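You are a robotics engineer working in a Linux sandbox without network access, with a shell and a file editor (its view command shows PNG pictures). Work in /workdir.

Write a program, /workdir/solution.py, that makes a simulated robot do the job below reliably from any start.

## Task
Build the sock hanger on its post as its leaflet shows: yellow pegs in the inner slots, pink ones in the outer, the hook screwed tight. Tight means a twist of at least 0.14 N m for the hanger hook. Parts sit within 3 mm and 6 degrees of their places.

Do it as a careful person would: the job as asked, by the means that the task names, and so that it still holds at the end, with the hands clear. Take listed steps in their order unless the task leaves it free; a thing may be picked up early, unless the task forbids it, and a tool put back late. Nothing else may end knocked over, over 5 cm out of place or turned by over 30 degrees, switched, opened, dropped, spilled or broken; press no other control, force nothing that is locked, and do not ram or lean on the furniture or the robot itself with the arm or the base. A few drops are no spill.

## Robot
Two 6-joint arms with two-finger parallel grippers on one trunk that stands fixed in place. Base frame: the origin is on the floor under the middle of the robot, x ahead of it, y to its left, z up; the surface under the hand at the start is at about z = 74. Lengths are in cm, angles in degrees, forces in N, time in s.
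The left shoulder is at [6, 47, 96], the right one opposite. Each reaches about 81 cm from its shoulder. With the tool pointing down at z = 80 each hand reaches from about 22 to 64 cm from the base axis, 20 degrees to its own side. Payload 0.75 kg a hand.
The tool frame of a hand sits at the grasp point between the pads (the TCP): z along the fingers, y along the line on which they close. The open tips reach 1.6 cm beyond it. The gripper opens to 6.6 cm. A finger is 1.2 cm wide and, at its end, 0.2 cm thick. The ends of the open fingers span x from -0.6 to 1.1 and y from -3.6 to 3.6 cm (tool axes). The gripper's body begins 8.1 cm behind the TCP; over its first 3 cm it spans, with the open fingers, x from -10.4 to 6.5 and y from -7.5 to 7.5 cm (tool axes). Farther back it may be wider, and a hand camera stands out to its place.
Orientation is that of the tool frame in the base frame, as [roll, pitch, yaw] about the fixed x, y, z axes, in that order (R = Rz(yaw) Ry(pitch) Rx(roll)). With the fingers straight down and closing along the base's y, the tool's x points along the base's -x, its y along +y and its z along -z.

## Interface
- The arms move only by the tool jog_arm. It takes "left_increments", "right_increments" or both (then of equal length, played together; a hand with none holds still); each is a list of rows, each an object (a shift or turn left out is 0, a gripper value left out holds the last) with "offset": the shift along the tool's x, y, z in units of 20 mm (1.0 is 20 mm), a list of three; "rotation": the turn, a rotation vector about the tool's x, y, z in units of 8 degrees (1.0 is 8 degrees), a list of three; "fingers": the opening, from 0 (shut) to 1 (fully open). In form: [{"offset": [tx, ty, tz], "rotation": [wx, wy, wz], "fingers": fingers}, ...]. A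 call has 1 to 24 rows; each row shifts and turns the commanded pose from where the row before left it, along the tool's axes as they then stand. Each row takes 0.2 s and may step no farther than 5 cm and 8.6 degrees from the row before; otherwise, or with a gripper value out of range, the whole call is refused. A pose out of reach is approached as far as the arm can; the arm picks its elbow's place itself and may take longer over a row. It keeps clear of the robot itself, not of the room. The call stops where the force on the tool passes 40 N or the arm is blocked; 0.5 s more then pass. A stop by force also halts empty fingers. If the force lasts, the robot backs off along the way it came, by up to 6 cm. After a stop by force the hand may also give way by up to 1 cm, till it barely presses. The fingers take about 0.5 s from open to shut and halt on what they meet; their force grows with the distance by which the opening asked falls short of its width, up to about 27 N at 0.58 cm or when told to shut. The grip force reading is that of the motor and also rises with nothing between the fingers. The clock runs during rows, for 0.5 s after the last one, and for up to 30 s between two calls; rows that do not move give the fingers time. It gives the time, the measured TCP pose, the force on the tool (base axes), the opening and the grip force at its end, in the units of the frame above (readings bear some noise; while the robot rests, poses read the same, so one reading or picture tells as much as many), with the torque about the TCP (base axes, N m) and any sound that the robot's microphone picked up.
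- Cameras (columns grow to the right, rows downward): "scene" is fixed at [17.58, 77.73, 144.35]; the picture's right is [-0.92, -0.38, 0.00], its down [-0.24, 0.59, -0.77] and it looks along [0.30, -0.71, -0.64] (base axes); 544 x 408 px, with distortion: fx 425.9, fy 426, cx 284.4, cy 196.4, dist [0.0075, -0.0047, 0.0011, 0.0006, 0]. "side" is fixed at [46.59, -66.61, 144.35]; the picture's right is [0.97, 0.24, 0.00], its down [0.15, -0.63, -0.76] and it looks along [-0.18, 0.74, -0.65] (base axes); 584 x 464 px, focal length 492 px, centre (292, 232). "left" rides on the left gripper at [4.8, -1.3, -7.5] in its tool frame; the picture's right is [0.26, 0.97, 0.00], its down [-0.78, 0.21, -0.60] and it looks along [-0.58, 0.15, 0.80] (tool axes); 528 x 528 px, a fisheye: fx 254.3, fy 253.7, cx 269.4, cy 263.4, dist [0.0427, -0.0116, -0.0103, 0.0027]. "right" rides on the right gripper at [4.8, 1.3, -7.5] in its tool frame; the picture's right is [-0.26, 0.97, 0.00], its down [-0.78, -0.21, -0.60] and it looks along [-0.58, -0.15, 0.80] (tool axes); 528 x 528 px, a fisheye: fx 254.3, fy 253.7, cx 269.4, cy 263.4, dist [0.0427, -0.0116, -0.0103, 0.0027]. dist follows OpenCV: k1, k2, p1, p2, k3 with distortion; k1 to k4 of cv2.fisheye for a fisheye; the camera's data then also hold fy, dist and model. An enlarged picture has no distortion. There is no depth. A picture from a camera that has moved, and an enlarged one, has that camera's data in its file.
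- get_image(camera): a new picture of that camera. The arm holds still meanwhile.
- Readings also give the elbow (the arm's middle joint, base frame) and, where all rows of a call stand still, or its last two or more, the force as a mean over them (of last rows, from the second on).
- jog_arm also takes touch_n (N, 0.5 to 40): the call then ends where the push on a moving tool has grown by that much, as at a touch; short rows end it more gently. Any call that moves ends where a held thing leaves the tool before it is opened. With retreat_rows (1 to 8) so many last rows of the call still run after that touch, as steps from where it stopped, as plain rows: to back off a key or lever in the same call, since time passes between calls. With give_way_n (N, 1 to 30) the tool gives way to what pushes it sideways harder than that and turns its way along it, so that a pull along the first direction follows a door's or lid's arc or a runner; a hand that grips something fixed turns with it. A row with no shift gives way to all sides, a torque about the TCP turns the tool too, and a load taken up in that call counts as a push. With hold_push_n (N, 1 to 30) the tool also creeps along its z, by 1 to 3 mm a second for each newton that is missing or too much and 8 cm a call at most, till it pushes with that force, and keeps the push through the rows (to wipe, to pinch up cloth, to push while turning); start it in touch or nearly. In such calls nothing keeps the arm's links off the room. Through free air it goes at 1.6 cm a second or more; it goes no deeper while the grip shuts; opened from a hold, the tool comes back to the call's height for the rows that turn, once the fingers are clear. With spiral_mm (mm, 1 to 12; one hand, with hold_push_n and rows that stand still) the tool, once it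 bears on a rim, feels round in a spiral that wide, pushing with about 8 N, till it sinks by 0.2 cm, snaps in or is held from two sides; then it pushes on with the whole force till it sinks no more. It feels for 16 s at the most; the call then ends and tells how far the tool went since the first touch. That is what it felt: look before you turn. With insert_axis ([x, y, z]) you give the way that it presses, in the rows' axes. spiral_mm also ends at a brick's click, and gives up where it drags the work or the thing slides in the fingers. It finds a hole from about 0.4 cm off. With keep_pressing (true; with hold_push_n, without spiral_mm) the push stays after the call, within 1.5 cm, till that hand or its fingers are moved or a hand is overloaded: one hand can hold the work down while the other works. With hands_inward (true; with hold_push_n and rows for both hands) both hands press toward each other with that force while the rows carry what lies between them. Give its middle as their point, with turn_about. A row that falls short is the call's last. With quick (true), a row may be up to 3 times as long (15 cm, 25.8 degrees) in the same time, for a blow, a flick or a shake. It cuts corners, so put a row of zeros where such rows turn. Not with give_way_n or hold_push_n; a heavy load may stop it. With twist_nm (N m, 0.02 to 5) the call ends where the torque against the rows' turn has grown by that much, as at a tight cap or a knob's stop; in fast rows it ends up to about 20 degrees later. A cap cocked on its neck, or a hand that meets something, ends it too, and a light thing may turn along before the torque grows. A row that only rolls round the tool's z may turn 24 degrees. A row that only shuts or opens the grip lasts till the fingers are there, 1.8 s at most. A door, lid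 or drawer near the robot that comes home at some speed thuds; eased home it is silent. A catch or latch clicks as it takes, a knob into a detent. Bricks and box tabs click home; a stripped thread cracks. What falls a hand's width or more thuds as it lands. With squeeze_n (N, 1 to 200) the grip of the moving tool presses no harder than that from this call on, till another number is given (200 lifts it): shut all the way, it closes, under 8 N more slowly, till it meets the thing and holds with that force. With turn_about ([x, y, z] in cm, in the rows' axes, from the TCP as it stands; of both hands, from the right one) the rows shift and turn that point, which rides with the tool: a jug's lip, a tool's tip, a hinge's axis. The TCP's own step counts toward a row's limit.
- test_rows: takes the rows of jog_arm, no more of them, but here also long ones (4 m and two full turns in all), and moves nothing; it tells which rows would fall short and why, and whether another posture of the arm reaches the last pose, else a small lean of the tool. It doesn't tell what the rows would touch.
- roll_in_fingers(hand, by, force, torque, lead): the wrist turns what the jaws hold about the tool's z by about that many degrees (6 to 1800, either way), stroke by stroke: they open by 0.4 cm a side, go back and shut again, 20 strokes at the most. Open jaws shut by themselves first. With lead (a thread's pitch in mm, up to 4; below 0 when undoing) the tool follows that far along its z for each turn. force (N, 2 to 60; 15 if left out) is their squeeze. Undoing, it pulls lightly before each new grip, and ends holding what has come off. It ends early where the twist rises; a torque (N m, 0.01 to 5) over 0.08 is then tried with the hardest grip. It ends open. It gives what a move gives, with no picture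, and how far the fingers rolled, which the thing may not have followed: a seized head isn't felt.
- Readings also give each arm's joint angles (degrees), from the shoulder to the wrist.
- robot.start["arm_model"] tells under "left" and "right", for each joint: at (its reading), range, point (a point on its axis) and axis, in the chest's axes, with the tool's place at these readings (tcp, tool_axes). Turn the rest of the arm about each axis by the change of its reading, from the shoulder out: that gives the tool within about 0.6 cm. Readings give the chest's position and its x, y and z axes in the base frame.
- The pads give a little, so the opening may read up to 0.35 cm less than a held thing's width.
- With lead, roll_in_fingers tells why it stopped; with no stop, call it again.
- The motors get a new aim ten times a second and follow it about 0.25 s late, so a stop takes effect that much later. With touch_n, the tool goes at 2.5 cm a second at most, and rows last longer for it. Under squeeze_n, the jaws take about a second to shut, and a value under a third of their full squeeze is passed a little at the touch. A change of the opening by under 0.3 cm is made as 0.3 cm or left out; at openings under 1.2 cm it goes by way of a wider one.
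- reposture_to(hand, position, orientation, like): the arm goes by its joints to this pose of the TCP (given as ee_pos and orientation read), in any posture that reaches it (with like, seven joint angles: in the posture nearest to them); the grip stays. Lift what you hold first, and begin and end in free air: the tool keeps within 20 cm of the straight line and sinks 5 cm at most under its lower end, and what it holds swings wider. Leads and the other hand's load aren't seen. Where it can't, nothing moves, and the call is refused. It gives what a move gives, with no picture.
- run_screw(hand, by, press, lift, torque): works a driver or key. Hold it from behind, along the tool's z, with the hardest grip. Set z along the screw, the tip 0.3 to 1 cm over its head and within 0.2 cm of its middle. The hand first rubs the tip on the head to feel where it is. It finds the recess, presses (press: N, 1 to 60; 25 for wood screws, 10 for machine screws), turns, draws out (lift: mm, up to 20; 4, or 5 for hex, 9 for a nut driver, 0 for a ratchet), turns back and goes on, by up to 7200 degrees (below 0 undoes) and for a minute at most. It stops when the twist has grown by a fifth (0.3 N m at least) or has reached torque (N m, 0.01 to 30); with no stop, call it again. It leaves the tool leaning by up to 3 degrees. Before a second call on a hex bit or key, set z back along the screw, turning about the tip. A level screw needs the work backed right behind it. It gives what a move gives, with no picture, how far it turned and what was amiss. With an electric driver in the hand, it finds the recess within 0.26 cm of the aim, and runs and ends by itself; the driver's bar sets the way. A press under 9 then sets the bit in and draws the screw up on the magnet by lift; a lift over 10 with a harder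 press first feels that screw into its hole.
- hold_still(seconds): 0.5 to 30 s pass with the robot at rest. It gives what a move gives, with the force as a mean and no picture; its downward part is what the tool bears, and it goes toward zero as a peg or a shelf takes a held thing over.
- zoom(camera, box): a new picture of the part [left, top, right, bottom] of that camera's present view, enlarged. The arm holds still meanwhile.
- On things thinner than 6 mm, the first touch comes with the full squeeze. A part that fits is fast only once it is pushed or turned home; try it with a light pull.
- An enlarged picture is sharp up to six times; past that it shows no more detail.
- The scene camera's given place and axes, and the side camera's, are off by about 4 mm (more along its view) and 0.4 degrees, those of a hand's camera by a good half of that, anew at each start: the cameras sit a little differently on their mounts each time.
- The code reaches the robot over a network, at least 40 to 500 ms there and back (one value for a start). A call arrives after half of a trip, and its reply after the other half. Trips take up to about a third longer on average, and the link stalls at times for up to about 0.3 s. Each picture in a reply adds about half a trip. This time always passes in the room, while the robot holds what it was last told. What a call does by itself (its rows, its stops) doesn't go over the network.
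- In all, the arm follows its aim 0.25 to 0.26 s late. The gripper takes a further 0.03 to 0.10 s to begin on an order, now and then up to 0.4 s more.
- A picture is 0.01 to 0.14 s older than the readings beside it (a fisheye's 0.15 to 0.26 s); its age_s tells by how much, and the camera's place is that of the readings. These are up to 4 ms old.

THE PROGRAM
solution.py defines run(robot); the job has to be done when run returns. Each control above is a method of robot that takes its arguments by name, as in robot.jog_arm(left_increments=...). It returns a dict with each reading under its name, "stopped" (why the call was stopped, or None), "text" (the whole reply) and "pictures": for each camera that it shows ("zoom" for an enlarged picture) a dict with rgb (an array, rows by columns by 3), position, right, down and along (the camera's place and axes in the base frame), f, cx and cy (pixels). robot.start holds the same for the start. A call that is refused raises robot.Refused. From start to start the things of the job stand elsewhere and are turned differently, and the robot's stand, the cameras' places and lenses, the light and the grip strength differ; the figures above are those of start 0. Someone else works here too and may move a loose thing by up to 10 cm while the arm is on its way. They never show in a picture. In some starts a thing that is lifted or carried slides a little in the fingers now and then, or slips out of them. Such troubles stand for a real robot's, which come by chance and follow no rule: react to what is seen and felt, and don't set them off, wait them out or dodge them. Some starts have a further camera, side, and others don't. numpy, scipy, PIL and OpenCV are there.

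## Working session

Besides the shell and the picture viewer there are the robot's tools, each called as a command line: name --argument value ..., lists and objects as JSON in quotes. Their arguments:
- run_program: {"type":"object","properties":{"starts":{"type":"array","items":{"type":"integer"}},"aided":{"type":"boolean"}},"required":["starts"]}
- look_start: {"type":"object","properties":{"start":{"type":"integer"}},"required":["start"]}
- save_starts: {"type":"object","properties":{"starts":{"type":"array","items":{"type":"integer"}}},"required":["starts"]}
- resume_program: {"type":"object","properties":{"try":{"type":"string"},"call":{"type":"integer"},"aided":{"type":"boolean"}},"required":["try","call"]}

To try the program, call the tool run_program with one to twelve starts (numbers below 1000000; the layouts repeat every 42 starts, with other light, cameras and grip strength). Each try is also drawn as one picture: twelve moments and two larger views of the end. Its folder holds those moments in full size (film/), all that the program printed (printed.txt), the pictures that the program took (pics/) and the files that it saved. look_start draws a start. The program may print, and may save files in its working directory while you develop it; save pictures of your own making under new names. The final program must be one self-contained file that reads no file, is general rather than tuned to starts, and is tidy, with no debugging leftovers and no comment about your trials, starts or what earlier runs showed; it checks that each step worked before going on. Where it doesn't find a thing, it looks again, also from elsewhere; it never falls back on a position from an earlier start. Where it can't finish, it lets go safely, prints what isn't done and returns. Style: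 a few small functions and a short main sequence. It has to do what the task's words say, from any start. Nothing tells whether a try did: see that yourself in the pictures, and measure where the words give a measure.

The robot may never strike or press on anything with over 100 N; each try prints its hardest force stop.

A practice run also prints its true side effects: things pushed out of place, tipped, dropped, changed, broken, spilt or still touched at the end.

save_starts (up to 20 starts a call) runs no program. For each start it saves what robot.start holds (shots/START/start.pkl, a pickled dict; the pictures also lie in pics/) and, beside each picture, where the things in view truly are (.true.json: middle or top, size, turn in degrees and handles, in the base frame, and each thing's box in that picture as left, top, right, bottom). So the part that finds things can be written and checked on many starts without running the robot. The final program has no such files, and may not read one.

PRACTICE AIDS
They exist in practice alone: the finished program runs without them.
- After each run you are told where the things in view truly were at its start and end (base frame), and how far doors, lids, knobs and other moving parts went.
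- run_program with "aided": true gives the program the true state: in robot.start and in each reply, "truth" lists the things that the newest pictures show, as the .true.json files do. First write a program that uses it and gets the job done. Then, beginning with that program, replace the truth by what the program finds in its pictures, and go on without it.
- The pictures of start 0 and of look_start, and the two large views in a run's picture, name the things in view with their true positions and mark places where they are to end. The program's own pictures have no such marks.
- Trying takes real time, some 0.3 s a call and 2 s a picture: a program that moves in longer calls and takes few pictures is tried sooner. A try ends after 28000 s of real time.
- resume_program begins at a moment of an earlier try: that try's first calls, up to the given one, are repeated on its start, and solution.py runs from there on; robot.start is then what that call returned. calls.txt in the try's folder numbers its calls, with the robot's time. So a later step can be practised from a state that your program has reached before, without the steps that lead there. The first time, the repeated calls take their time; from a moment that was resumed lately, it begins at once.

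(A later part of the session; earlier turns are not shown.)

```bash
cd /workdir; cat src/30_vision* src/40_kin*
```

```text
# ---------------------------------------------------------------- pictures and fitting parts to them


class View:
    """One picture with its camera. pose is the camera's place in the base frame, as read."""

    def __init__(self, picture):
        self.pose = shift(picture['position'])
        self.pose[:3, :3] = Rotation.from_matrix(
            np.column_stack([picture[k] for k in ('right', 'down', 'along')])).as_matrix()
        self.focal = np.array([picture['f'], picture.get('fy', picture['f'])])
        self.centre = np.array([picture['cx'], picture['cy']]) - 0.5
        self.fisheye = picture['dist'] if picture.get('model') == 'fisheye' else None
        self.rgb = picture['rgb']
        self.image = cv2.GaussianBlur(self.rgb.astype(np.float32), (0, 0), 0.8) + 12
        self.masks = {}
        self.screens = []

    def bend(self, theta):
        return theta * np.polyval([*self.fisheye[::-1], 1], theta ** 2)

    def project(self, points):
        """Pixels of points given in the camera's frame."""
        flat = points[..., :2]
        if self.fisheye is None:
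            return flat / np.maximum(points[..., 2:], 0.1) * self.focal + self.centre
        theta = np.arctan2(norm(flat, axis=-1, keepdims=True), points[..., 2:])
        return unit(flat) * self.bend(np.minimum(theta, 1.4)) * self.focal + self.centre

    def rays(self, pixels):
        flat = (pixels - self.centre) / self.focal
        if self.fisheye is None:
            return unit(np.concatenate([flat, np.ones_like(flat[..., :1])], -1))
        table = np.linspace(0, 1.4, 200)
        theta = np.interp(norm(flat, axis=-1, keepdims=True), self.bend(table), table)
        return np.concatenate([unit(flat) * np.sin(theta), np.cos(theta)], -1)

    def inside(self, pixels, margin=2):
        return ((pixels > margin) & (pixels < np.array(self.rgb.shape[1::-1]) - 1 - margin)).all(-1)

    def sees(self, points):
        return (self.inside(self.project(points)) & (points[:, 2] > 0)).any()

    def hidden(self):
        """The pixels that fingers and known parts cover."""
        covered = np.zeros(self.rgb.shape[:2], np.uint8)
        for solids, place, _ in self.screens:
            if isinstance(solids, Shape):
                covered |= silhouette(self, solids, place)
        return covered

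    def mask(self, colour):
        """How well each pixel matches a part's colour, from 0 to 1."""
        if colour not in self.masks:
            r, g, b = np.moveaxis(np.log(self.image), 2, 0)
            self.masks[colour] = {
                'teal': lambda: soft(np.minimum(g, b + 0.05) - r, 0.2, 0.42),
                'yellow': lambda: soft(g - b, 0.62, 0.95) * soft(r - g, 0.65, 0.45),
                'pink': lambda: soft(r - g, 0.22, 0.36) * soft(b - g, -0.12, 0.02),
                'white': lambda: soft(r - b, 0.42, 0.24) * soft(g - r, 0.12, 0.04) * soft(r - g, 0.3, 0.2)
                * soft(g, 4.1, 4.5),
                'grey': lambda: soft(r - b, 0.42, 0.24) * soft(g - r, 0.12, 0.04),
            }[colour]().astype(np.float32)
        return self.masks[colour]


def sample(image, pixels):
    return cv2.remap(image, pixels.astype(np.float32), None, cv2.INTER_LINEAR, borderMode=cv2.BORDER_REPLICATE)


def nudge(pose, pivot, step):
    """Shift a pose by step[:3] and turn it by step[3:] about a point, all in its own frame."""
    return pose @ shift(pivot + step[:3]) @ turn(step[3:]) @ shift(-pivot)


class EdgeScan:
    """Edge strength across a part's outline, for a part at a pose in the camera's frame."""

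    def __init__(self, view, shape, pose, span, most=420):
        eye = inv(pose)[:3, 3]
        points, tangents = shape.outline(eye)
        total = len(points)
        keep = view.inside(view.project(apply(pose, points))) & (norm(np.cross(tangents, unit(eye - points)), axis=1) > 0.2)
        for solids, place, grow in view.screens:
            keep &= ~solids.cut(apply(inv(place) @ pose, points), inv(place)[:3, 3], grow)
        self.share = keep.sum() / max(total, 1)
        keep = np.flatnonzero(keep)[::max(1, int(np.ceil(keep.sum() / most)))]
        self.view, self.points, tangents = view, points[keep], tangents[keep]
        if len(keep) < 12:
            self.share = 0
            return
        self.pixels = view.project(apply(pose, self.points))
        along = unit(view.project(apply(pose, self.points + 0.01 * tangents)) - self.pixels)
        self.across = along[:, ::-1] * [-1, 1]
        self.steps = np.arange(-span - 1, span + 2)
        line = self.pixels[:, None] + self.steps[:, None] * self.across[:, None]
        tone = sum(sample(view.image, line + k * along[:, None]) for k in (-1.5, 0, 1.5)) / 3
        slope = norm(np.gradient(tone, axis=1), axis=2)
        strength = slope ** 2 / (slope ** 2 + (0.03 * tone.mean(2)) ** 2)
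        strength *= (slope / (cv2.dilate(slope, np.ones((1, 5))) + 1e-6)) ** 4
        self.inner = True
        for side in (-1, 1):
            beyond = apply(inv(pose), 200 * view.rays(self.pixels + 2 * side * self.across))
            solid = shape.cut(beyond, eye)
            match = sample(view.mask(shape.colour), line + 2.5 * side * self.across[:, None])
            strength *= np.where(solid[:, None], 0.35 + 0.65 * match, 1 - 0.6 * match)
            self.inner &= solid
        self.strength = strength * view.inside(line, 1)

    def offsets(self, pose):
        return ((self.view.project(apply(pose, self.points)) - self.pixels) * self.across).sum(1)

    def pull(self, pose, width):
        """For each point: how far off the likeliest edge lies, and how sure that is."""
        apart = self.steps - self.offsets(pose)[:, None]
        weight = self.strength * np.exp(-0.5 * (apart / width) ** 2)
        total = weight.sum(1)
        return (weight * apart).sum(1) / (total + 1e-9), total / (total + 0.25) * (~self.inner | (width < 5))

    def hits(self, pose):
        miss, sure = self.pull(pose, 1.0)
        return sure * (abs(miss) < 0.8)


class Fit:
    """A part's pose in the camera's frame, the share of its outline in view and how much of that matches."""

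    def __init__(self, pose, share=0.0, match=0.0, info=None):
        self.pose, self.share, self.match, self.info = pose, share, match, info


def fit(view, shape, guess, slack=(0.5, 4.0), span=12, axes=np.eye(3), start=None):
    """Draw a part's outline, from the guess or from another start, onto the edges within span pixels.

    slack: how far (cm, degrees) the guess may be off, along and about these axes of the part's frame."""
    pose, basis = guess if start is None else start, np.kron(np.eye(2), axes)
    stiffness = basis / np.concatenate([np.broadcast_to(s, 3) for s in slack]) ** 2.0 @ basis.T
    probes = [nudge(np.eye(4), shape.middle, 0.01 * e) for e in np.eye(6)]
    widths = [w for w in (24, 16, 11, 8, 5.5, 4, 2.8, 2, 1.4, 1.2) if w <= span / 2]
    for k, width in enumerate(widths):
        if k % 2 == 0:
            scan = EdgeScan(view, shape, pose, int(2.5 * width + 2))
            if not scan.share:
                return Fit(pose)
            slopes = np.column_stack([scan.offsets(pose @ probe) / 0.01 for probe in probes])
        for _ in range(4):
            miss, sure = scan.pull(pose, width)
            weighted = slopes.T * sure / (width + 1) ** 2 / 2
            away = inv(pose) @ guess
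            back = np.concatenate([apply(away, shape.middle) - shape.middle, rotvec(away)])
            info = weighted @ slopes
            pose = nudge(pose, shape.middle, 1.3 * np.linalg.solve(info + stiffness, weighted @ miss + stiffness @ back))
    return Fit(pose, scan.share, np.average(scan.hits(pose), weights=1 - 0.7 * scan.inner), info / 100 + stiffness)


def match_outlines(view, shape, poses, reach):
    """Slide the silhouette of each pose (all about one point) by up to reach over the part's colour.

    Gives the best score and its pose."""
    middle = apply(poses[0], shape.middle)
    facing = frame(0 * Z, Y, middle)
    cell = shape.size / 32
    focal, half, slide = norm(middle) / cell, 42, int(reach / cell) + 1
    axis = np.arange(-half - slide, half + slide + 1) / focal
    rays = apply(facing, np.dstack([*np.meshgrid(axis, axis), np.ones((len(axis),) * 2)]))
    pixels = view.project(rays)
    known = view.inside(pixels, 0) & (rays[..., 2] > 0.1)
    known &= sample(view.hidden, pixels) == 0
    patch = np.where(known, 2 * sample(view.mask(shape.colour), pixels) - 1, -0.1).astype(np.float32)
    away = norm(np.dstack(np.mgrid[-slide:slide + 1, -slide:slide + 1]), axis=2) / slide
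    found = []
    for pose in poses:
        stencil = np.zeros((2 * half + 1,) * 2, np.uint8)
        local = inv(facing) @ pose
        for body in shape.corners:
            p = apply(local, body)
            corners = ((p[:, :2] / np.maximum(p[:, 2:], 0.1) * focal + half) * 8).astype(np.int32)
            cv2.fillConvexPoly(stencil, cv2.convexHull(corners), 1, shift=3)
        halo = cv2.dilate(stencil, np.ones((9, 9), np.uint8)) - stencil
        scores = cv2.matchTemplate(patch, (stencil - 0.5 * halo).astype(np.float32), cv2.TM_CCORR)
        scores -= 0.5 * halo.sum() + 0.05 * stencil.sum() * away ** 2
        row, col = np.unravel_index(scores.argmax(), scores.shape)
        moved = unit(apply(facing, np.array([col - slide, row - slide, focal]))) * norm(middle)
        found.append((scores[row, col] * cell ** 2, shift(moved - middle) @ pose))
    return max(found, key=lambda f: f[0])


def silhouette(view, solids, pose):
    """The pixels that bodies at this pose in the camera's frame cover."""
    covered = np.zeros(view.rgb.shape[:2], np.uint8)
    for body in solids.corners:
        points = apply(pose, body)
        points = (points[:, None] + np.linspace(0, 1, 9)[:, None, None, None] * (points - points[:, None])).reshape(-1, 3)
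        points = points[points[:, 2] > 0.5]
        if len(points):
            cv2.fillConvexPoly(covered, cv2.convexHull(np.clip(view.project(points), -3e4, 3e4).astype(np.int32)), 1)
    return covered
# ---------------------------------------------------------------- the arms' kinematics

UPPER_ARM, FOREARM, HAND = np.array([6.0, 0, 30]), 30.0, 20.0
AXES = np.array([Z, Y, Y, Z, Y, Z])
LOW = np.array([-174.5, -103.5, 16, -174.5, -104.5, -174.5])
HIGH = np.array([174.5, 69.7, 177.5, 174.5, 125.5, 174.5])
NEVER = np.inf  # the cost of what can't be done


def links(shoulder, joints):
    """The frames of the six joints and of the TCP, for one set of joint angles or for many."""
    joints = np.asarray(joints, float)
    pose = np.broadcast_to(shift(shoulder), joints.shape[:-1] + (4, 4))
    frames = []
    for k, link in enumerate((0 * Z, 0 * Z, UPPER_ARM, 0 * Z, FOREARM * Z, 0 * Z)):
        pose = pose @ shift(link) @ turn(joints[..., k, None] * AXES[k])
        frames.append(pose)
    return frames + [pose @ shift(HAND * Z)]


def solve(shoulder, poses):
    """Joint angles (elbow up, wrist bent down) for one TCP pose or for many; a stretched arm where it's too far."""
    wrist = poses[..., :3, 3] - HAND * poses[..., :3, 2] - shoulder
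    upper, kink = norm(UPPER_ARM), np.arctan2(UPPER_ARM[0], UPPER_ARM[2])
    bend = np.arccos(np.clip(((wrist ** 2).sum(-1) - upper ** 2 - FOREARM ** 2) / (2 * upper * FOREARM), -1, 1))
    waist = np.arctan2(wrist[..., 1], wrist[..., 0])
    lean = (np.arctan2(norm(wrist[..., :2], axis=-1), wrist[..., 2])
            - np.arctan2(FOREARM * np.sin(bend), upper + FOREARM * np.cos(bend)))
    forearm = turn(np.degrees(waist)[..., None] * Z) @ turn(np.degrees(lean + bend)[..., None] * Y)
    r = np.swapaxes(forearm[..., :3, :3], -1, -2) @ poses[..., :3, :3]
    return np.degrees(np.stack([waist, lean - kink, bend + kink, np.arctan2(r[..., 1, 2], r[..., 0, 2]),
                                np.arccos(np.clip(r[..., 2, 2], -1, 1)), np.arctan2(r[..., 2, 1], -r[..., 2, 0])], -1))


def like(joints, other):
    """The same postures, with the wrist turned over where that is nearer to the other joint angles."""
    both = np.stack([joints, joints * [1, 1, 1, 1, -1, 1] + [0, 0, 0, 180, 0, 180]])
    apart = (both - other + 180) % 360 - 180
    return other + np.where((abs(apart[0]) - abs(apart[1])).sum(-1, keepdims=True) <= 0, *apart)


def strain(joints):
    """0 for an easy posture; it grows toward a straight wrist, a stretched elbow and limits, and is NEVER there."""
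    spare = np.minimum(joints - [-90, -90, 30, -170, -100, -170], [90, 66.5, 170, 170, 121, 170] - joints)
    near = (soft(spare, np.array([10, 8, 22, 25, 15, 25]), 0) ** 2).sum(-1) + 5 * soft(abs(joints[..., 4]), 26, 0) ** 3
    return np.where(spare.min(-1) > 0, near, NEVER)
```

```bash
cd /workdir; cat src/50_hand* src/60_scene*
```

```text
# ---------------------------------------------------------------- a hand with its camera

SAG = np.array([0, -0.3, -0.15, 0, -0.05, 0])  # how far a joint's aim lies from where it rests, on average
FRICTION = np.array([0.12, 0.75, 0.4, 0.2, 0.25, 0.2])  # and how much farther ahead while it moves


class Trouble(Exception):
    """A step didn't work out."""


class Part:
    """play: by how many degrees the part may be turned from its known pose."""
    seated, play = False, 4.0

    def __init__(self, shape, pose):
        self.shape, self.pose = shape, pose


def read_pose(reply, name):
    pose = shift(reply[name + '_ee_pos'])
    pose[:3, :3] = Rotation.from_euler('xyz', reply[name + '_orientation'], degrees=True).as_matrix()
    return pose


def row_between(a, b):
    step = inv(a) @ b
    return {'offset': (step[:3, 3] / 2).tolist(), 'rotation': (rotvec(step) / 8).tolist()}


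class Hand:
    """joints and pose are the readings put right by offsets; target is where the joints were last sent.

    held is the part in the fingers and grasp tells how it sits there."""

    def __init__(self, robot, name):
        self.robot, self.name = robot, name
        self.shoulder = np.add(robot.start['chest position'], robot.start['arm_model'][name]['point'][1])
        self.sense = -np.sign(self.shoulder[1])  # in which the robot counts the joints that roll
        self.home = np.array([20 * self.sense, -18, 100, 0, 95, 0])
        self.lens = View(robot.start['pictures'][name])
        self.mount = self.given_mount = inv(read_pose(robot.start, name)) @ self.lens.pose
        self.offsets, self.bias = np.zeros(6), np.zeros(6)
        self.held = self.grasp = None
        self.update(robot.start)
        self.restart()

    def update(self, reply):
        self.reply, self.opening = reply, reply[self.name + '_grip_width']
        told = np.delete(reply[self.name + '_joint angles'], 2) * [self.sense, 1, 1, self.sense, 1, self.sense]
        self.reading = like(solve(self.shoulder, read_pose(reply, self.name)), told)
        self.joints = self.reading + self.offsets
        self.pose = self.pose_at(self.joints)
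        if self.held:
            self.held.pose = self.pose @ inv(self.grasp.pose)

    def restart(self, lead=0.0):
        """Go on from where the arm stands, as the robot does after a stop."""
        self.aim, self.target, self.way = self.reading + lead, self.joints, np.zeros(6)

    def pose_at(self, joints):
        return links(self.shoulder, joints)[-1]

    def joints_for(self, poses):
        return solve(self.shoulder, poses)

    def jog(self, rows, **options):
        """Play rows; gives why the robot stopped, if it did."""
        for first in range(0, len(rows), 24):
            self.update(self.robot.jog_arm(**{self.name + '_increments': rows[first:first + 24]}, **options))
            if self.reply['stopped']:
                self.restart()
                return self.reply['stopped']
            if 'out of reach' in self.reply['text']:
                self.restart(SAG + FRICTION * self.way)
                return 'it is out of reach'

    def follow(self, path, pace=3.5, still=2, **options):
        """Go through these joint angles, pace cm a row at most, aiming ahead of sag and friction."""
        poses = [self.pose_at(self.aim)]
        for joints in path:
            self.way = np.clip(self.way + (joints - self.target) / 0.2, -1, 1)
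            aim = np.clip(joints - self.offsets + SAG + FRICTION * self.way + self.bias, LOW, HIGH)
            for count in itertools.count(1 + int(abs(aim - self.aim).max() / 15)):
                steps = self.pose_at(np.linspace(self.aim, aim, count + 1))
                if all(far <= pace and turned < 8.3 for far, turned in map(gap, steps, steps[1:])):
                    break
            poses += list(steps[1:])
            self.aim, self.target = aim, joints
        stopped = self.jog(list(map(row_between, poses, poses[1:])) + [{}] * still, **options)
        self.aim, self.target = like(self.aim, self.reading), like(self.target, self.joints)
        if stopped and not options:
            raise Trouble(f'the {self.name} hand was stopped: {stopped}')
        return stopped

    def line_to(self, pose, step=1.0, **options):
        start = self.pose_at(self.target)
        far, turned = gap(start, pose)
        count = 1 + int(max(far / step, turned / 7))
        path = [self.target]
        for k in range(count):
            path.append(like(self.joints_for(blend(start, pose, (k + 1) / count)), path[-1]))
        if (np.abs(path[1:] - np.clip(path[1:], LOW, HIGH)) > [0, 3, 5, 3, 3, 3]).any():
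            raise Trouble(f"the {self.name} hand can't go straight there")
        return self.follow(path[1:], **options)

    def miss(self):
        return gap(self.pose, self.pose_at(self.target))[0]

    def settle(self, within, tries=3):
        """In free air: correct the aim till the tool is this near to its target."""
        for _ in range(tries):
            if self.miss() < within or norm(self.reply[self.name + '_ft_force']) > 18:
                break
            goal, short, self.target = self.target, self.target - self.joints, self.joints
            self.bias = np.clip(self.bias + 0.8 * short * (self.way * short > 0), -2, 2)
            self.follow([goal])

    def set_fingers(self, opening, **options):
        self.jog([{'fingers': min(opening / WIDE_OPEN, 1.0)}], **options)

    def bodies(self, joints=None, opening=None):
        """The gripper and the arm's links, as (solids, pose)."""
        frames = links(self.shoulder, self.joints if joints is None else joints)
        return gripper(frames[-1], self.opening if opening is None else opening) + list(zip(LIMBS, frames[1:4:2]))

    def look(self, points=None):
        """A picture, enlarged around these points of the base frame if any are given."""
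        if points is None:
            view = View(self.robot.get_image(camera=self.name)['pictures'][self.name])
        else:
            local = apply(inv(self.pose @ self.mount), points)
            flat = np.clip(local[:, :2] / np.maximum(local[:, 2:], 0.1), -1.25, 1.25)
            window = (flat.min(0) + flat.max(0)) / 2 + np.clip(np.ptp(flat, axis=0).max() / 2, 0.2, 0.75) * box(
                (-1, 1), (-1, 1), [0])[:, :2]
            pixels = self.lens.project(np.column_stack([window, np.ones(4)]))
            half = abs(pixels - pixels.mean(0)).mean()
            middle = np.clip(pixels.mean(0), half, np.array(self.lens.rgb.shape[1::-1]) - half)
            corners = [int(v) for v in (*(middle - half), *(middle + half))]
            view = View(self.robot.zoom(camera=self.name, box=corners)['pictures']['zoom'])
        view.reading = like(self.joints_for(view.pose @ inv(self.given_mount)), self.reading)
        view.pose = self.pose_at(view.reading + self.offsets) @ self.mount
        return view
# ---------------------------------------------------------------- what stands where, and ways around it


class Scene:
    def __init__(self, robot):
        self.hands = [Hand(robot, name) for name in ('left', 'right')]
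        self.hub = Part(HUB, shift([45, 0, 84.5]) @ turn(-45 * Z))  # only to steer by till the hub is found
        self.hub.seated, self.hub.play = True, 1.5
        self.parts, self.hints = [], []
        self.random = np.random.default_rng(0)

    @property
    def board(self):
        return self.hub.pose @ turn(45 * Z)

    def other(self, hand):
        return self.hands[hand is self.hands[0]]

    def forget(self, part):
        """Unless it is in a hand, a part has to be looked for again, first where it was."""
        if part in self.parts and all(hand.held is not part for hand in self.hands):
            self.parts.remove(part)
            self.hints.insert(0, apply(part.pose, part.shape.middle) * [1, 1, 0] + (self.board[2, 3] + BOARD_TOP) * Z)

    def shift_seated(self, part, pose):
        """Note where a seated part shows. The hub takes the board along, and all that is on it."""
        step = shift(apply(pose - part.pose, part.shape.middle))
        for other in [part] + [other for other in self.parts if part is self.hub and other is not self.hands[0].held
                               and other is not self.hands[1].held]:
            other.pose = step @ other.pose

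    def things(self, but=()):
        """All that isn't the robot's or in its hands, as (solids, pose)."""
        but = [*but, *(hand.held for hand in self.hands)]
        return ([(solids, self.board) for solids in (GROUND, POST, RACKS, RESTS, LEAFLET)] + [(STAND, np.eye(4))]
                + [(part.shape, part.pose) for part in [self.hub] + self.parts if part not in but])

    def obstacles(self, hand):
        other = self.other(hand)
        return self.things() + other.bodies() + ([(other.held.shape, other.held.pose)] if other.held else [])

    def room(self, hand, joints, most, obstacles=None):
        """The clearance of a hand, with what it holds, in this posture."""
        load = [(hand.held.shape, hand.pose_at(joints) @ inv(hand.grasp.pose))] if hand.held else []
        return clearance(load + hand.bodies(joints), obstacles or self.obstacles(hand), most)

    def is_free(self, hand, start, goal, margin):
        """Whether the way between two postures keeps the margin; toward ends that don't, less will do."""
        obstacles = self.obstacles(hand)
        steps = np.linspace(start, goal, 2 + int((abs(goal - start) @ [1, 1, 0.8, 0.4, 0.4, 0.2]) / 1.5))
        ends = [self.room(hand, joints, margin, obstacles) for joints in (start, goal)]
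        marks = hand.pose_at(steps) @ [[0, 0, 0], [0, 8, -8], [1.6, -8, -8], [1, 1, 1]]
        run = 0.17 * np.cumsum(norm(np.diff(marks, axis=0, prepend=marks[:1]), axis=1).max(1))
        needs = np.minimum(margin, np.minimum(ends[0] + run, ends[1] + run[-1] - run) - 0.3)
        return all(self.room(hand, steps[k], margin, obstacles) >= needs[k]
                   for k in self.random.permutation(len(steps)) if needs[k] > 0)

    def step_from(self, hand, joints):
        """A free step by chance, mostly up, back and toward home; None if it isn't free."""
        pose = shift(self.random.normal(4 * Z, 2.5)) @ hand.pose_at(joints) @ shift(-self.random.uniform(0, 4) * Z)
        step = like(hand.joints_for(pose), joints)
        step += self.random.choice([0, 0, 0.3]) * self.random.random(6) * (hand.home - step)
        if strain(step) < NEVER and self.room(hand, step, 1.2) >= 1.2 and self.is_free(hand, joints, step, 1.0):
            return step

    def route(self, hand, goal):
        """Waypoints to a posture: steps branch out from both ends till two branches can be joined."""
        trees = [[hand.target]], [[goal]]
        pairs = list(itertools.product(*trees))
        for k in range(400):
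            for out, back in pairs:
                if self.is_free(hand, out[-1], back[-1], 2.0 if k < 200 else 1.2):
                    return out[1:] + back[::-1]
            tree, other = trees[k % 2], trees[1 - k % 2]
            stem = tree[self.random.integers(len(tree))]
            step, pairs = self.step_from(hand, stem[-1]), []
            if step is not None:
                tree.append(stem + [step])
                pairs = [(tree[-1], branch)[::1 - k % 2 * 2] for branch in other[:1] + other[1:][-3:]]
        raise Trouble(f'the {hand.name} hand finds no free way')

    def travel(self, hand, goal):
        hand.bias *= 0.5
        for joints in self.route(hand, goal):
            hand.follow([joints], pace=2.5 if hand.held else 4.0, still=2 * (joints is goal))
            if joints is not goal and abs(hand.target - joints).max() > 90:
                raise Trouble(f'the {hand.name} wrist has turned over')

    def park(self, hand):
        if abs(hand.target - hand.home).max() > 3:
            self.travel(hand, hand.home)
```

```bash
cd /workdir; cat src/70_find* src/75_surv*
```

```text
# ---------------------------------------------------------------- finding and measuring things

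BY_TIPS, CLEAR_AHEAD = unit(np.array([[-0.3, 0, 1], [-0.05, 0, 1]]))  # a hand camera's lines of sight, in tool axes
GOOD, SURE = 0.55, 0.66  # the least match of a fit that is believed, where the part was expected and where it wasn't
LYING, STANDING = (1.5, 10), ((1.5, 1.5, 0.2), (0.5, 0.5, 15))  # how far off a first guess may be
IN_FINGERS = (0.5, 0.15, 0.5), (1, 4, 1)  # and how far a held part may have slid, in tool axes
ASKEW = (0.5, 0.3, 0.5), (12, 6, 8)  # if it isn't held by flat faces


def ball(point, radius):
    return point + radius * np.vstack([np.eye(3), -np.eye(3)])


def viewpoints(scene, hand, point, distance, sight=BY_TIPS):
    """Free postures in which a hand's camera sees a point from above, the best first."""
    outward = point - hand.shoulder
    heading = np.degrees(np.arctan2(outward[1], outward[0]))
    yaw, tilt, roll = box(range(-60, 61, 20), range(-10, 61, 10), range(-90, 91, 30)).T[..., None]
    poses = shift(point) @ turn((heading + yaw) * Z) @ turn((180 - tilt) * Y) @ turn(roll * Z)
    poses = poses @ shift(-hand.mount[:3, 3] - distance * sight)
    joints = hand.joints_for(poses)
    costs = strain(joints) + 6 * (1 + (poses[:, :3, :3] @ sight)[:, 2]) + (abs(yaw + roll) + abs(yaw))[:, 0] / 200
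    things = scene.things()
    return (joints[k] for k in np.argsort(costs) if costs[k] < 4 and scene.room(hand, joints[k], 3, things) >= 3)


def screen(scene, hand, view, but):
    """Tell a view what may hide the part that is looked for."""
    other = scene.other(hand)
    bodies = [(fingers(round(hand.opening, 1)), view.pose @ inv(hand.mount)), (RAIL, view.pose @ inv(hand.mount))]
    bodies += gripper(other.pose, other.opening)[:2]
    bodies += [(part.shape, part.pose) for part in [scene.hub] + scene.parts if part is not but]
    bodies += [(POST, scene.board), (RACKS, shift(-0.7 * Z) @ scene.board)]
    view.screens = [(solids, inv(view.pose) @ pose, 0.06 if solids is bodies[0][0] else 0.0) for solids, pose in bodies
                    if view.sees(apply(inv(view.pose) @ pose, solids.rim))]


def overhead(view, height, area):
    """Points 0.25 cm apart at this height within area (x range, y range), their pixels, and which are in plain view."""
    x, y = np.meshgrid(*[np.arange(*span, 0.25) for span in area])
    points = np.dstack([x, y, np.full_like(x, height)])
    local = apply(inv(view.pose), points)
    pixels = view.project(local)
    return points, pixels, (view.inside(pixels) & (local[..., 2] > 1) & (sample(view.hidden, pixels) == 0)).astype(float)


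def blobs(view, shape, height, area):
    """The middles of the patches of a part's colour, the largest first."""
    points, pixels, clear = overhead(view, height, area)
    shown = cv2.blur(sample(view.mask(shape.colour), pixels) * clear, (3, 3))
    _, labels, stats, _ = cv2.connectedComponentsWithStats((shown > 0.5).astype(np.uint8))
    return [points[labels == k].mean(0) for k in np.argsort(-stats[:, 4]) if k and stats[k, 4] > 6 * shape.size]


def bars(view, shape, height, area):
    """The middles of white bars that stand out from what is beside them, the plainest first."""
    points, pixels, clear = overhead(view, height, area)
    layers = np.dstack([sample(np.log(view.image[..., 2]), pixels), sample(view.mask(shape.colour), pixels), clear])
    scores = 0
    for way in ring(1, 0, 36)[:18, :2]:
        kernel = cv2.line(np.zeros((61, 61)), *(30 + np.outer((-27, 27), way)).round().astype(int), 1, 2)
        sums = cv2.filter2D(layers * clear[..., None], -1, kernel / kernel.sum(), borderType=cv2.BORDER_CONSTANT)
        beside = np.array([np.roll(sums, (side * way * [1, -1]).round().astype(int), (0, 1)) for side in (-10, 10)])
        steps = sums[..., 0] / (sums[..., 2] + 1e-6) * beside[..., 2] - beside[..., 0]
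        scores = np.maximum(scores, (0.7 * steps.min(0) + 0.3 * steps.max(0)) * sums[..., 1] * (sums[..., 2] > 0.75))
    peaks = (scores > 0.22) & (scores == cv2.dilate(scores, np.ones((15, 15))))
    return points[peaks][np.argsort(-scores[peaks])]


def best(fits):
    return max(fits, key=lambda found: found.match)


def search(view, shape, groups, reach, count=10, slack=LYING):
    """Fits, in the camera's frame, from the likeliest of each group of guesses in the base frame."""
    starts = sorted((match_outlines(view, shape, inv(view.pose) @ poses, reach) for poses in groups), key=lambda s: -s[0])
    return [best(fit(view, shape, pose, slack, span) for span in (12, 32)) for _, pose in starts[:count]]


def polish(scene, view, shape, found, slack, rounds):
    """Try again from poses that would look much the same."""
    for _ in range(rounds if found.share else 0):
        step = scene.random.multivariate_normal(np.zeros(6), inv(found.info)) * scene.random.uniform(0.5, 2)
        found = best([found, fit(view, shape, nudge(found.pose, shape.middle, step), slack, 12)])
    return found


def see_hub(hand, view, guess, reach):
    view.screens = [(fingers(round(hand.opening, 1)), inv(hand.mount), 0.3)]
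    return best(search(view, HUB, [[guess @ turn(yaw * Z)] for yaw in (0, -18, 18, -36, 36)], reach))


def find_hub(scene):
    for hand, y in itertools.product(scene.hands, (0, 15, -15)):
        scene.travel(hand, next(viewpoints(scene, hand, np.array([45, y, 84.5]), 30)))
        for middle in blobs(hand.look(), HUB, 84.0, ((25, 68), (-35, 35)))[:3]:
            view = hand.look(ball(middle, 7))
            found = see_hub(hand, view, shift(middle) @ turn(-45 * Z), 3)
            pose = view.pose @ found.pose
            if found.match > GOOD and angle(pose[:3, 2], Z) < 12 and abs(pose[2, 3] - 84.5) < 4:
                scene.hub.pose = level(pose)
                return
        scene.park(hand)
    raise Trouble('the hub is not to be seen')


def level(pose):
    """The hub's pose set upright, with the socket on its x axis pointing ahead and to the right."""
    return shift(pose[:3, 3]) @ turn((np.degrees(np.arctan2(pose[1, 0], pose[0, 0])) % 90 - 90) * Z)


def hub_sightings(scene, hand):
    """Look at the hub from unlike postures, and at the fingers: they show where the camera sits on the hand."""
    postures = np.array(list(itertools.islice(viewpoints(scene, hand, scene.hub.pose[:3, 3], 21), 120)))
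    chosen = [postures[0]]
    while len(chosen) < 6:
        apart = norm((postures[:, None] - chosen) * [1, 1, 1, 1, 1, 0.4], axis=2).min(1)
        chosen.append(postures[apart.argmax()])
    sightings, mounts, open_fingers = [], [], fingers(round(hand.opening, 1))
    for joints in chosen[:1] + sorted(chosen[1:], key=lambda joints: joints[5]):
        scene.travel(hand, joints)
        tips = apply(hand.pose, box([-1.2, 1.8], [-4.6, 4.6], [1.6]))
        view = hand.look(np.vstack([tips, ball(scene.hub.pose[:3, 3], 6.5)]))
        mounts += [fit(view, open_fingers, inv(hand.given_mount) @ shift(off), (0.4, 0.1), 24)
                   for off in scene.random.normal(0, 0.2, (6, 3))]
        found = see_hub(hand, view, scene.hub.pose, 4)
        if found.match > GOOD and found.share > 0.6 and gap(view.pose @ found.pose, scene.hub.pose)[1] < 20:
            sightings.append((view.reading, found.pose))
    if len(sightings) < 3 or best(mounts).match < GOOD:
        raise Trouble(f"the {hand.name} camera doesn't make out the hub or its fingers")
    hand.mount = shift(inv(best(mounts).pose)[:3, 3] - hand.given_mount[:3, 3]) @ hand.given_mount
    scene.park(hand)
    return sightings


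def calibrate(scene):
    """Find the joint offsets with which both hands see the hub in one place."""
    sightings = [hub_sightings(scene, hand) for hand in scene.hands]

    def hub_at(values):
        return shift(values[12:15]) @ scene.hub.pose @ turn(values[15] * Z)

    def misses(values):
        found = [values[:12] / np.tile([0.8, 0.8, 1.0, 3, 3, 3], 2)]
        for hand, seen, offsets in zip(scene.hands, sightings, values[:12].reshape(2, 6)):
            for reading, pose in seen:
                miss = inv(hub_at(values)) @ hand.pose_at(reading + offsets) @ hand.mount @ pose
                found += [miss[:3, 3] / 0.15, rotvec(miss) / 0.6]
        return np.concatenate(found)

    values = least_squares(misses, np.zeros(16), loss='soft_l1').x
    scene.hub.pose = hub_at(values)
    for hand, offsets in zip(scene.hands, values[:12].reshape(2, 6)):
        hand.target, hand.offsets = hand.target + offsets - hand.offsets, offsets
        hand.update(hand.reply)


def stands(shape, pose):
    return shape is not ARM and angle(pose[:3, 2], Z) < 25


def locate(scene, hand, view, part, reach, least=GOOD):
    """Where a view shows a part that is expected within reach of its known pose; None if it doesn't."""
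    screen(scene, hand, view, part)
    shape, guess, slack, axes, pivot = part.shape, inv(view.pose) @ part.pose, (0.5, part.play), np.eye(3), part.shape.middle
    turns = np.vstack([0 * Z, scene.random.normal(0, 6, (24, 3))])
    if part is hand.held:
        guess, slack, axes = inv(hand.grasp.pose @ hand.mount), hand.grasp.slack, hand.grasp.pose[:3, :3]
        pivot = apply(hand.grasp.pose, TIP)
        turns = np.vstack([np.linspace(-48, 48, 25)[:, None] * axis for axis in (axes[:, 1], axes[:, 2], part.pose[2, :3])])
    elif stands(shape, part.pose) and part.pose[2, 3] < scene.board[2, 3] - 1:
        shape = HEADS.get(shape, shape)
    fits = [fit(view, shape, guess, slack, span, axes) for span in (6, 12, 24)]
    for span in (8, 12, 24) * 4:
        step = np.concatenate([axes @ scene.random.normal(0, 0.6 * np.array(s), 3) for s in slack])
        start = nudge(best(fits).pose if span == 8 else guess, pivot, step)
        fits.append(fit(view, shape, guess, slack, span, axes, start))
    if best(fits).match < least + 0.05 and not part.seated:
        guesses = np.array([nudge(view.pose @ guess, pivot, np.r_[0, 0, 0, t]) for t in turns])
        fits += search(view, shape, guesses[:, None], reach, 6, LYING if shape is part.shape else STANDING)
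    found = best(fits)
    return view.pose @ found.pose if found.match > least and found.share > 0.15 else None


def upside_down(view, pose):
    """Whether a view shows that an arm's tenon is on the other side than this pose has it."""
    def tenon(found):
        scan = EdgeScan(view, TENON, found.pose, 5)
        return (scan.hits(found.pose) - 0.42).sum() if scan.share else 0

    def evidence(guess):
        fits = [fit(view, ARM, nudge(guess, 0.5 * Z, np.r_[0, 0, 0, roll * X]), span=span)
                for roll in range(-18, 19, 6) for span in (8, 16)]
        return max(tenon(found) for found in fits if found.match > best(fits).match - 0.05)

    return evidence(inv(view.pose) @ pose @ FLIP) > evidence(inv(view.pose) @ pose) + 12


def around(part, reach):
    return np.vstack([ball(corner, reach) for corner in apply(part.pose, box(*zip(part.shape.low, part.shape.high)))])
# ---------------------------------------------------------------- looking for loose parts

NEEDED = {ARM: 4, HOOK: 1, **dict.fromkeys(PEGS.values(), 4)}
AREA = np.array([[-28, 31], [-60, 60]])  # what is searched, in the board's frame
EDGE = -22  # no part lies nearer than this, or it would fall off the table
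SPOTS = box((-13, 0, 13), range(-45, 46, 15), [BOARD_TOP])  # where to look, in the board's frame


def swept(yaws, tilt, roll):
    return turn(np.array(yaws)[:, None] * Z) @ turn(tilt * Y) @ turn(roll)


def lying_turns(shape):
    """The ways a part may lie, in groups."""
    if shape is ARM:
        return [swept(np.arange(first, first + 180, 7.5), tilt, roll * X)
                for first in (0, 180) for tilt in (-8, 8) for roll in range(0, 360, 90)]
    if shape is HOOK:
        return [swept(range(0, 360, 12), tilt, roll * Z) for roll in range(0, 360, 30) for tilt in (89, 103)]
    return [swept(range(0, 360, 12), tilt, roll * Z) for tilt, roll in ((93, 0), (93, 90), (180, 0))]


def along(eye, spot, height):
    """The point at this height on the line from an eye through a spot."""
    return eye + (spot - eye) * (height - eye[2]) / (spot[2] - eye[2])


def identify(scene, view, shape, spot):
    """The pose of the part that a view shows at a patch of its colour, if it is one."""
    def fits(shown, groups, floor, count, slack):
        heights = [scene.board[2, 3] + floor - apply(turns[0], shown.extent - shown.middle)[:, 2].min() for turns in groups]
        groups = [shift(along(view.pose[:3, 3], spot, height)) @ turns @ shift(-shown.middle)
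                  for turns, height in zip(groups, heights)]
        return [polish(scene, view, shown, found, slack, int(100 * max(0, found.match - 0.5)))
                for found in search(view, shown, groups, 4, count, slack)]

    def rests(found):
        corners = apply(inv(scene.board) @ view.pose @ found.pose, shape.extent)
        return -1.6 < GROUND.distance(corners).min() < 3.0 and corners[:, 0].mean() > EDGE

    found = [f for f in fits(shape, lying_turns(shape), BOARD_TOP, 8, LYING) if not stands(shape, view.pose @ f.pose)]
    if shape is not ARM:
        found += fits(HEADS.get(shape, shape), [swept([yaw], 0, 0 * Z) for yaw in range(0, 360, 24)],
                      BOARD_TOP if shape is HOOK else RACK_TOP, 3, STANDING)
    found = [f for f in found if f.match > SURE and f.share > (0.8 if shape is ARM else 0.25) and rests(f)]
    if found:
        pose = view.pose @ max(found, key=lambda f: f.match ** 2 * match_outlines(view, shape, [f.pose], 0)[0]).pose
        return pose @ FLIP if shape is ARM and upside_down(view, pose) else pose


def new_part(scene, shape, pose):
    """A part set on what bears it: an arm on a face, a peg that stands in a rack, a hook that stands on its disc."""
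    part = Part(shape, pose)
    roll = (np.degrees(np.arctan2(pose[2, 1], pose[2, 2])) + 45) % 90 - 45
    if shape is ARM and abs(roll) < 20:
        part.pose, part.play = nudge(pose, 0.5 * Z, np.r_[0, 0, 0, -roll * X]), np.array([1.5, 4, 4])
    if stands(shape, pose):
        part.pose, part.play = frame(pose[:3, 3], pose[:3, 1], Z), 1.0
        if shape is not HOOK:
            part.pose[2, 3] = scene.board[2, 3] + RACK_TOP
    sunk = GROUND.distance(apply(inv(scene.board) @ part.pose, shape.extent)).min()
    part.pose = shift(max(-sunk, 0) * Z) @ part.pose
    return part


def missing(scene):
    return [shape for shape, count in NEEDED.items() for _ in range(count - sum(part.shape is shape for part in scene.parts))]


def look_around(scene, hand):
    """Note the missing parts that a hand's camera shows from where it is."""
    def may_be_new(spot):
        beyond = eye + 1.1 * (spot - eye)
        return norm((spot - eye)[:2]) < 27 and spot[0] > scene.board[0, 3] + EDGE and not any(
            part.shape.cut(apply(inv(part.pose), beyond[None]), apply(inv(part.pose), eye), 0.4)
            for part in scene.parts if part.shape is shape)

    view = hand.look()
    eye = view.pose[:3, 3]
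    screen(scene, hand, view, None)
    for shape in dict.fromkeys(missing(scene)):
        spots = (bars if shape is ARM else blobs)(view, shape, scene.board[2, 3] + BOARD_TOP + 1.2, AREA + scene.board[:2, 3:])
        for spot in itertools.islice(filter(may_be_new, spots), missing(scene).count(shape) + 1):
            close = hand.look(ball(spot, shape.size + 3.5))
            screen(scene, hand, close, None)
            pose = identify(scene, close, shape, spot)
            if pose is not None and all(norm(apply(pose - part.pose, shape.middle)) > 0.9
                                        for part in scene.parts if part.shape is shape):
                scene.parts.append(new_part(scene, shape, pose))
            if shape not in missing(scene):
                break


def survey(scene):
    """Look over the board, first where there are hints, till no part is missing."""
    near, scene.hints = scene.hints or [scene.board[:3, 3] + BOARD_TOP * Z], []
    spots = apply(scene.board, SPOTS + scene.random.normal(0, [2, 2, 0], SPOTS.shape))
    for spot in [*near, *spots[np.argsort(norm(spots - near[0], axis=1))]]:
        if not missing(scene):
            break
        hand = min(scene.hands, key=lambda hand: norm(hand.shoulder - spot))
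        joints = next(viewpoints(scene, hand, spot, 30, CLEAR_AHEAD), None)
        if joints is not None:
            scene.park(scene.other(hand))
            hand.set_fingers(1.0)
            scene.travel(hand, joints)
            look_around(scene, hand)
```

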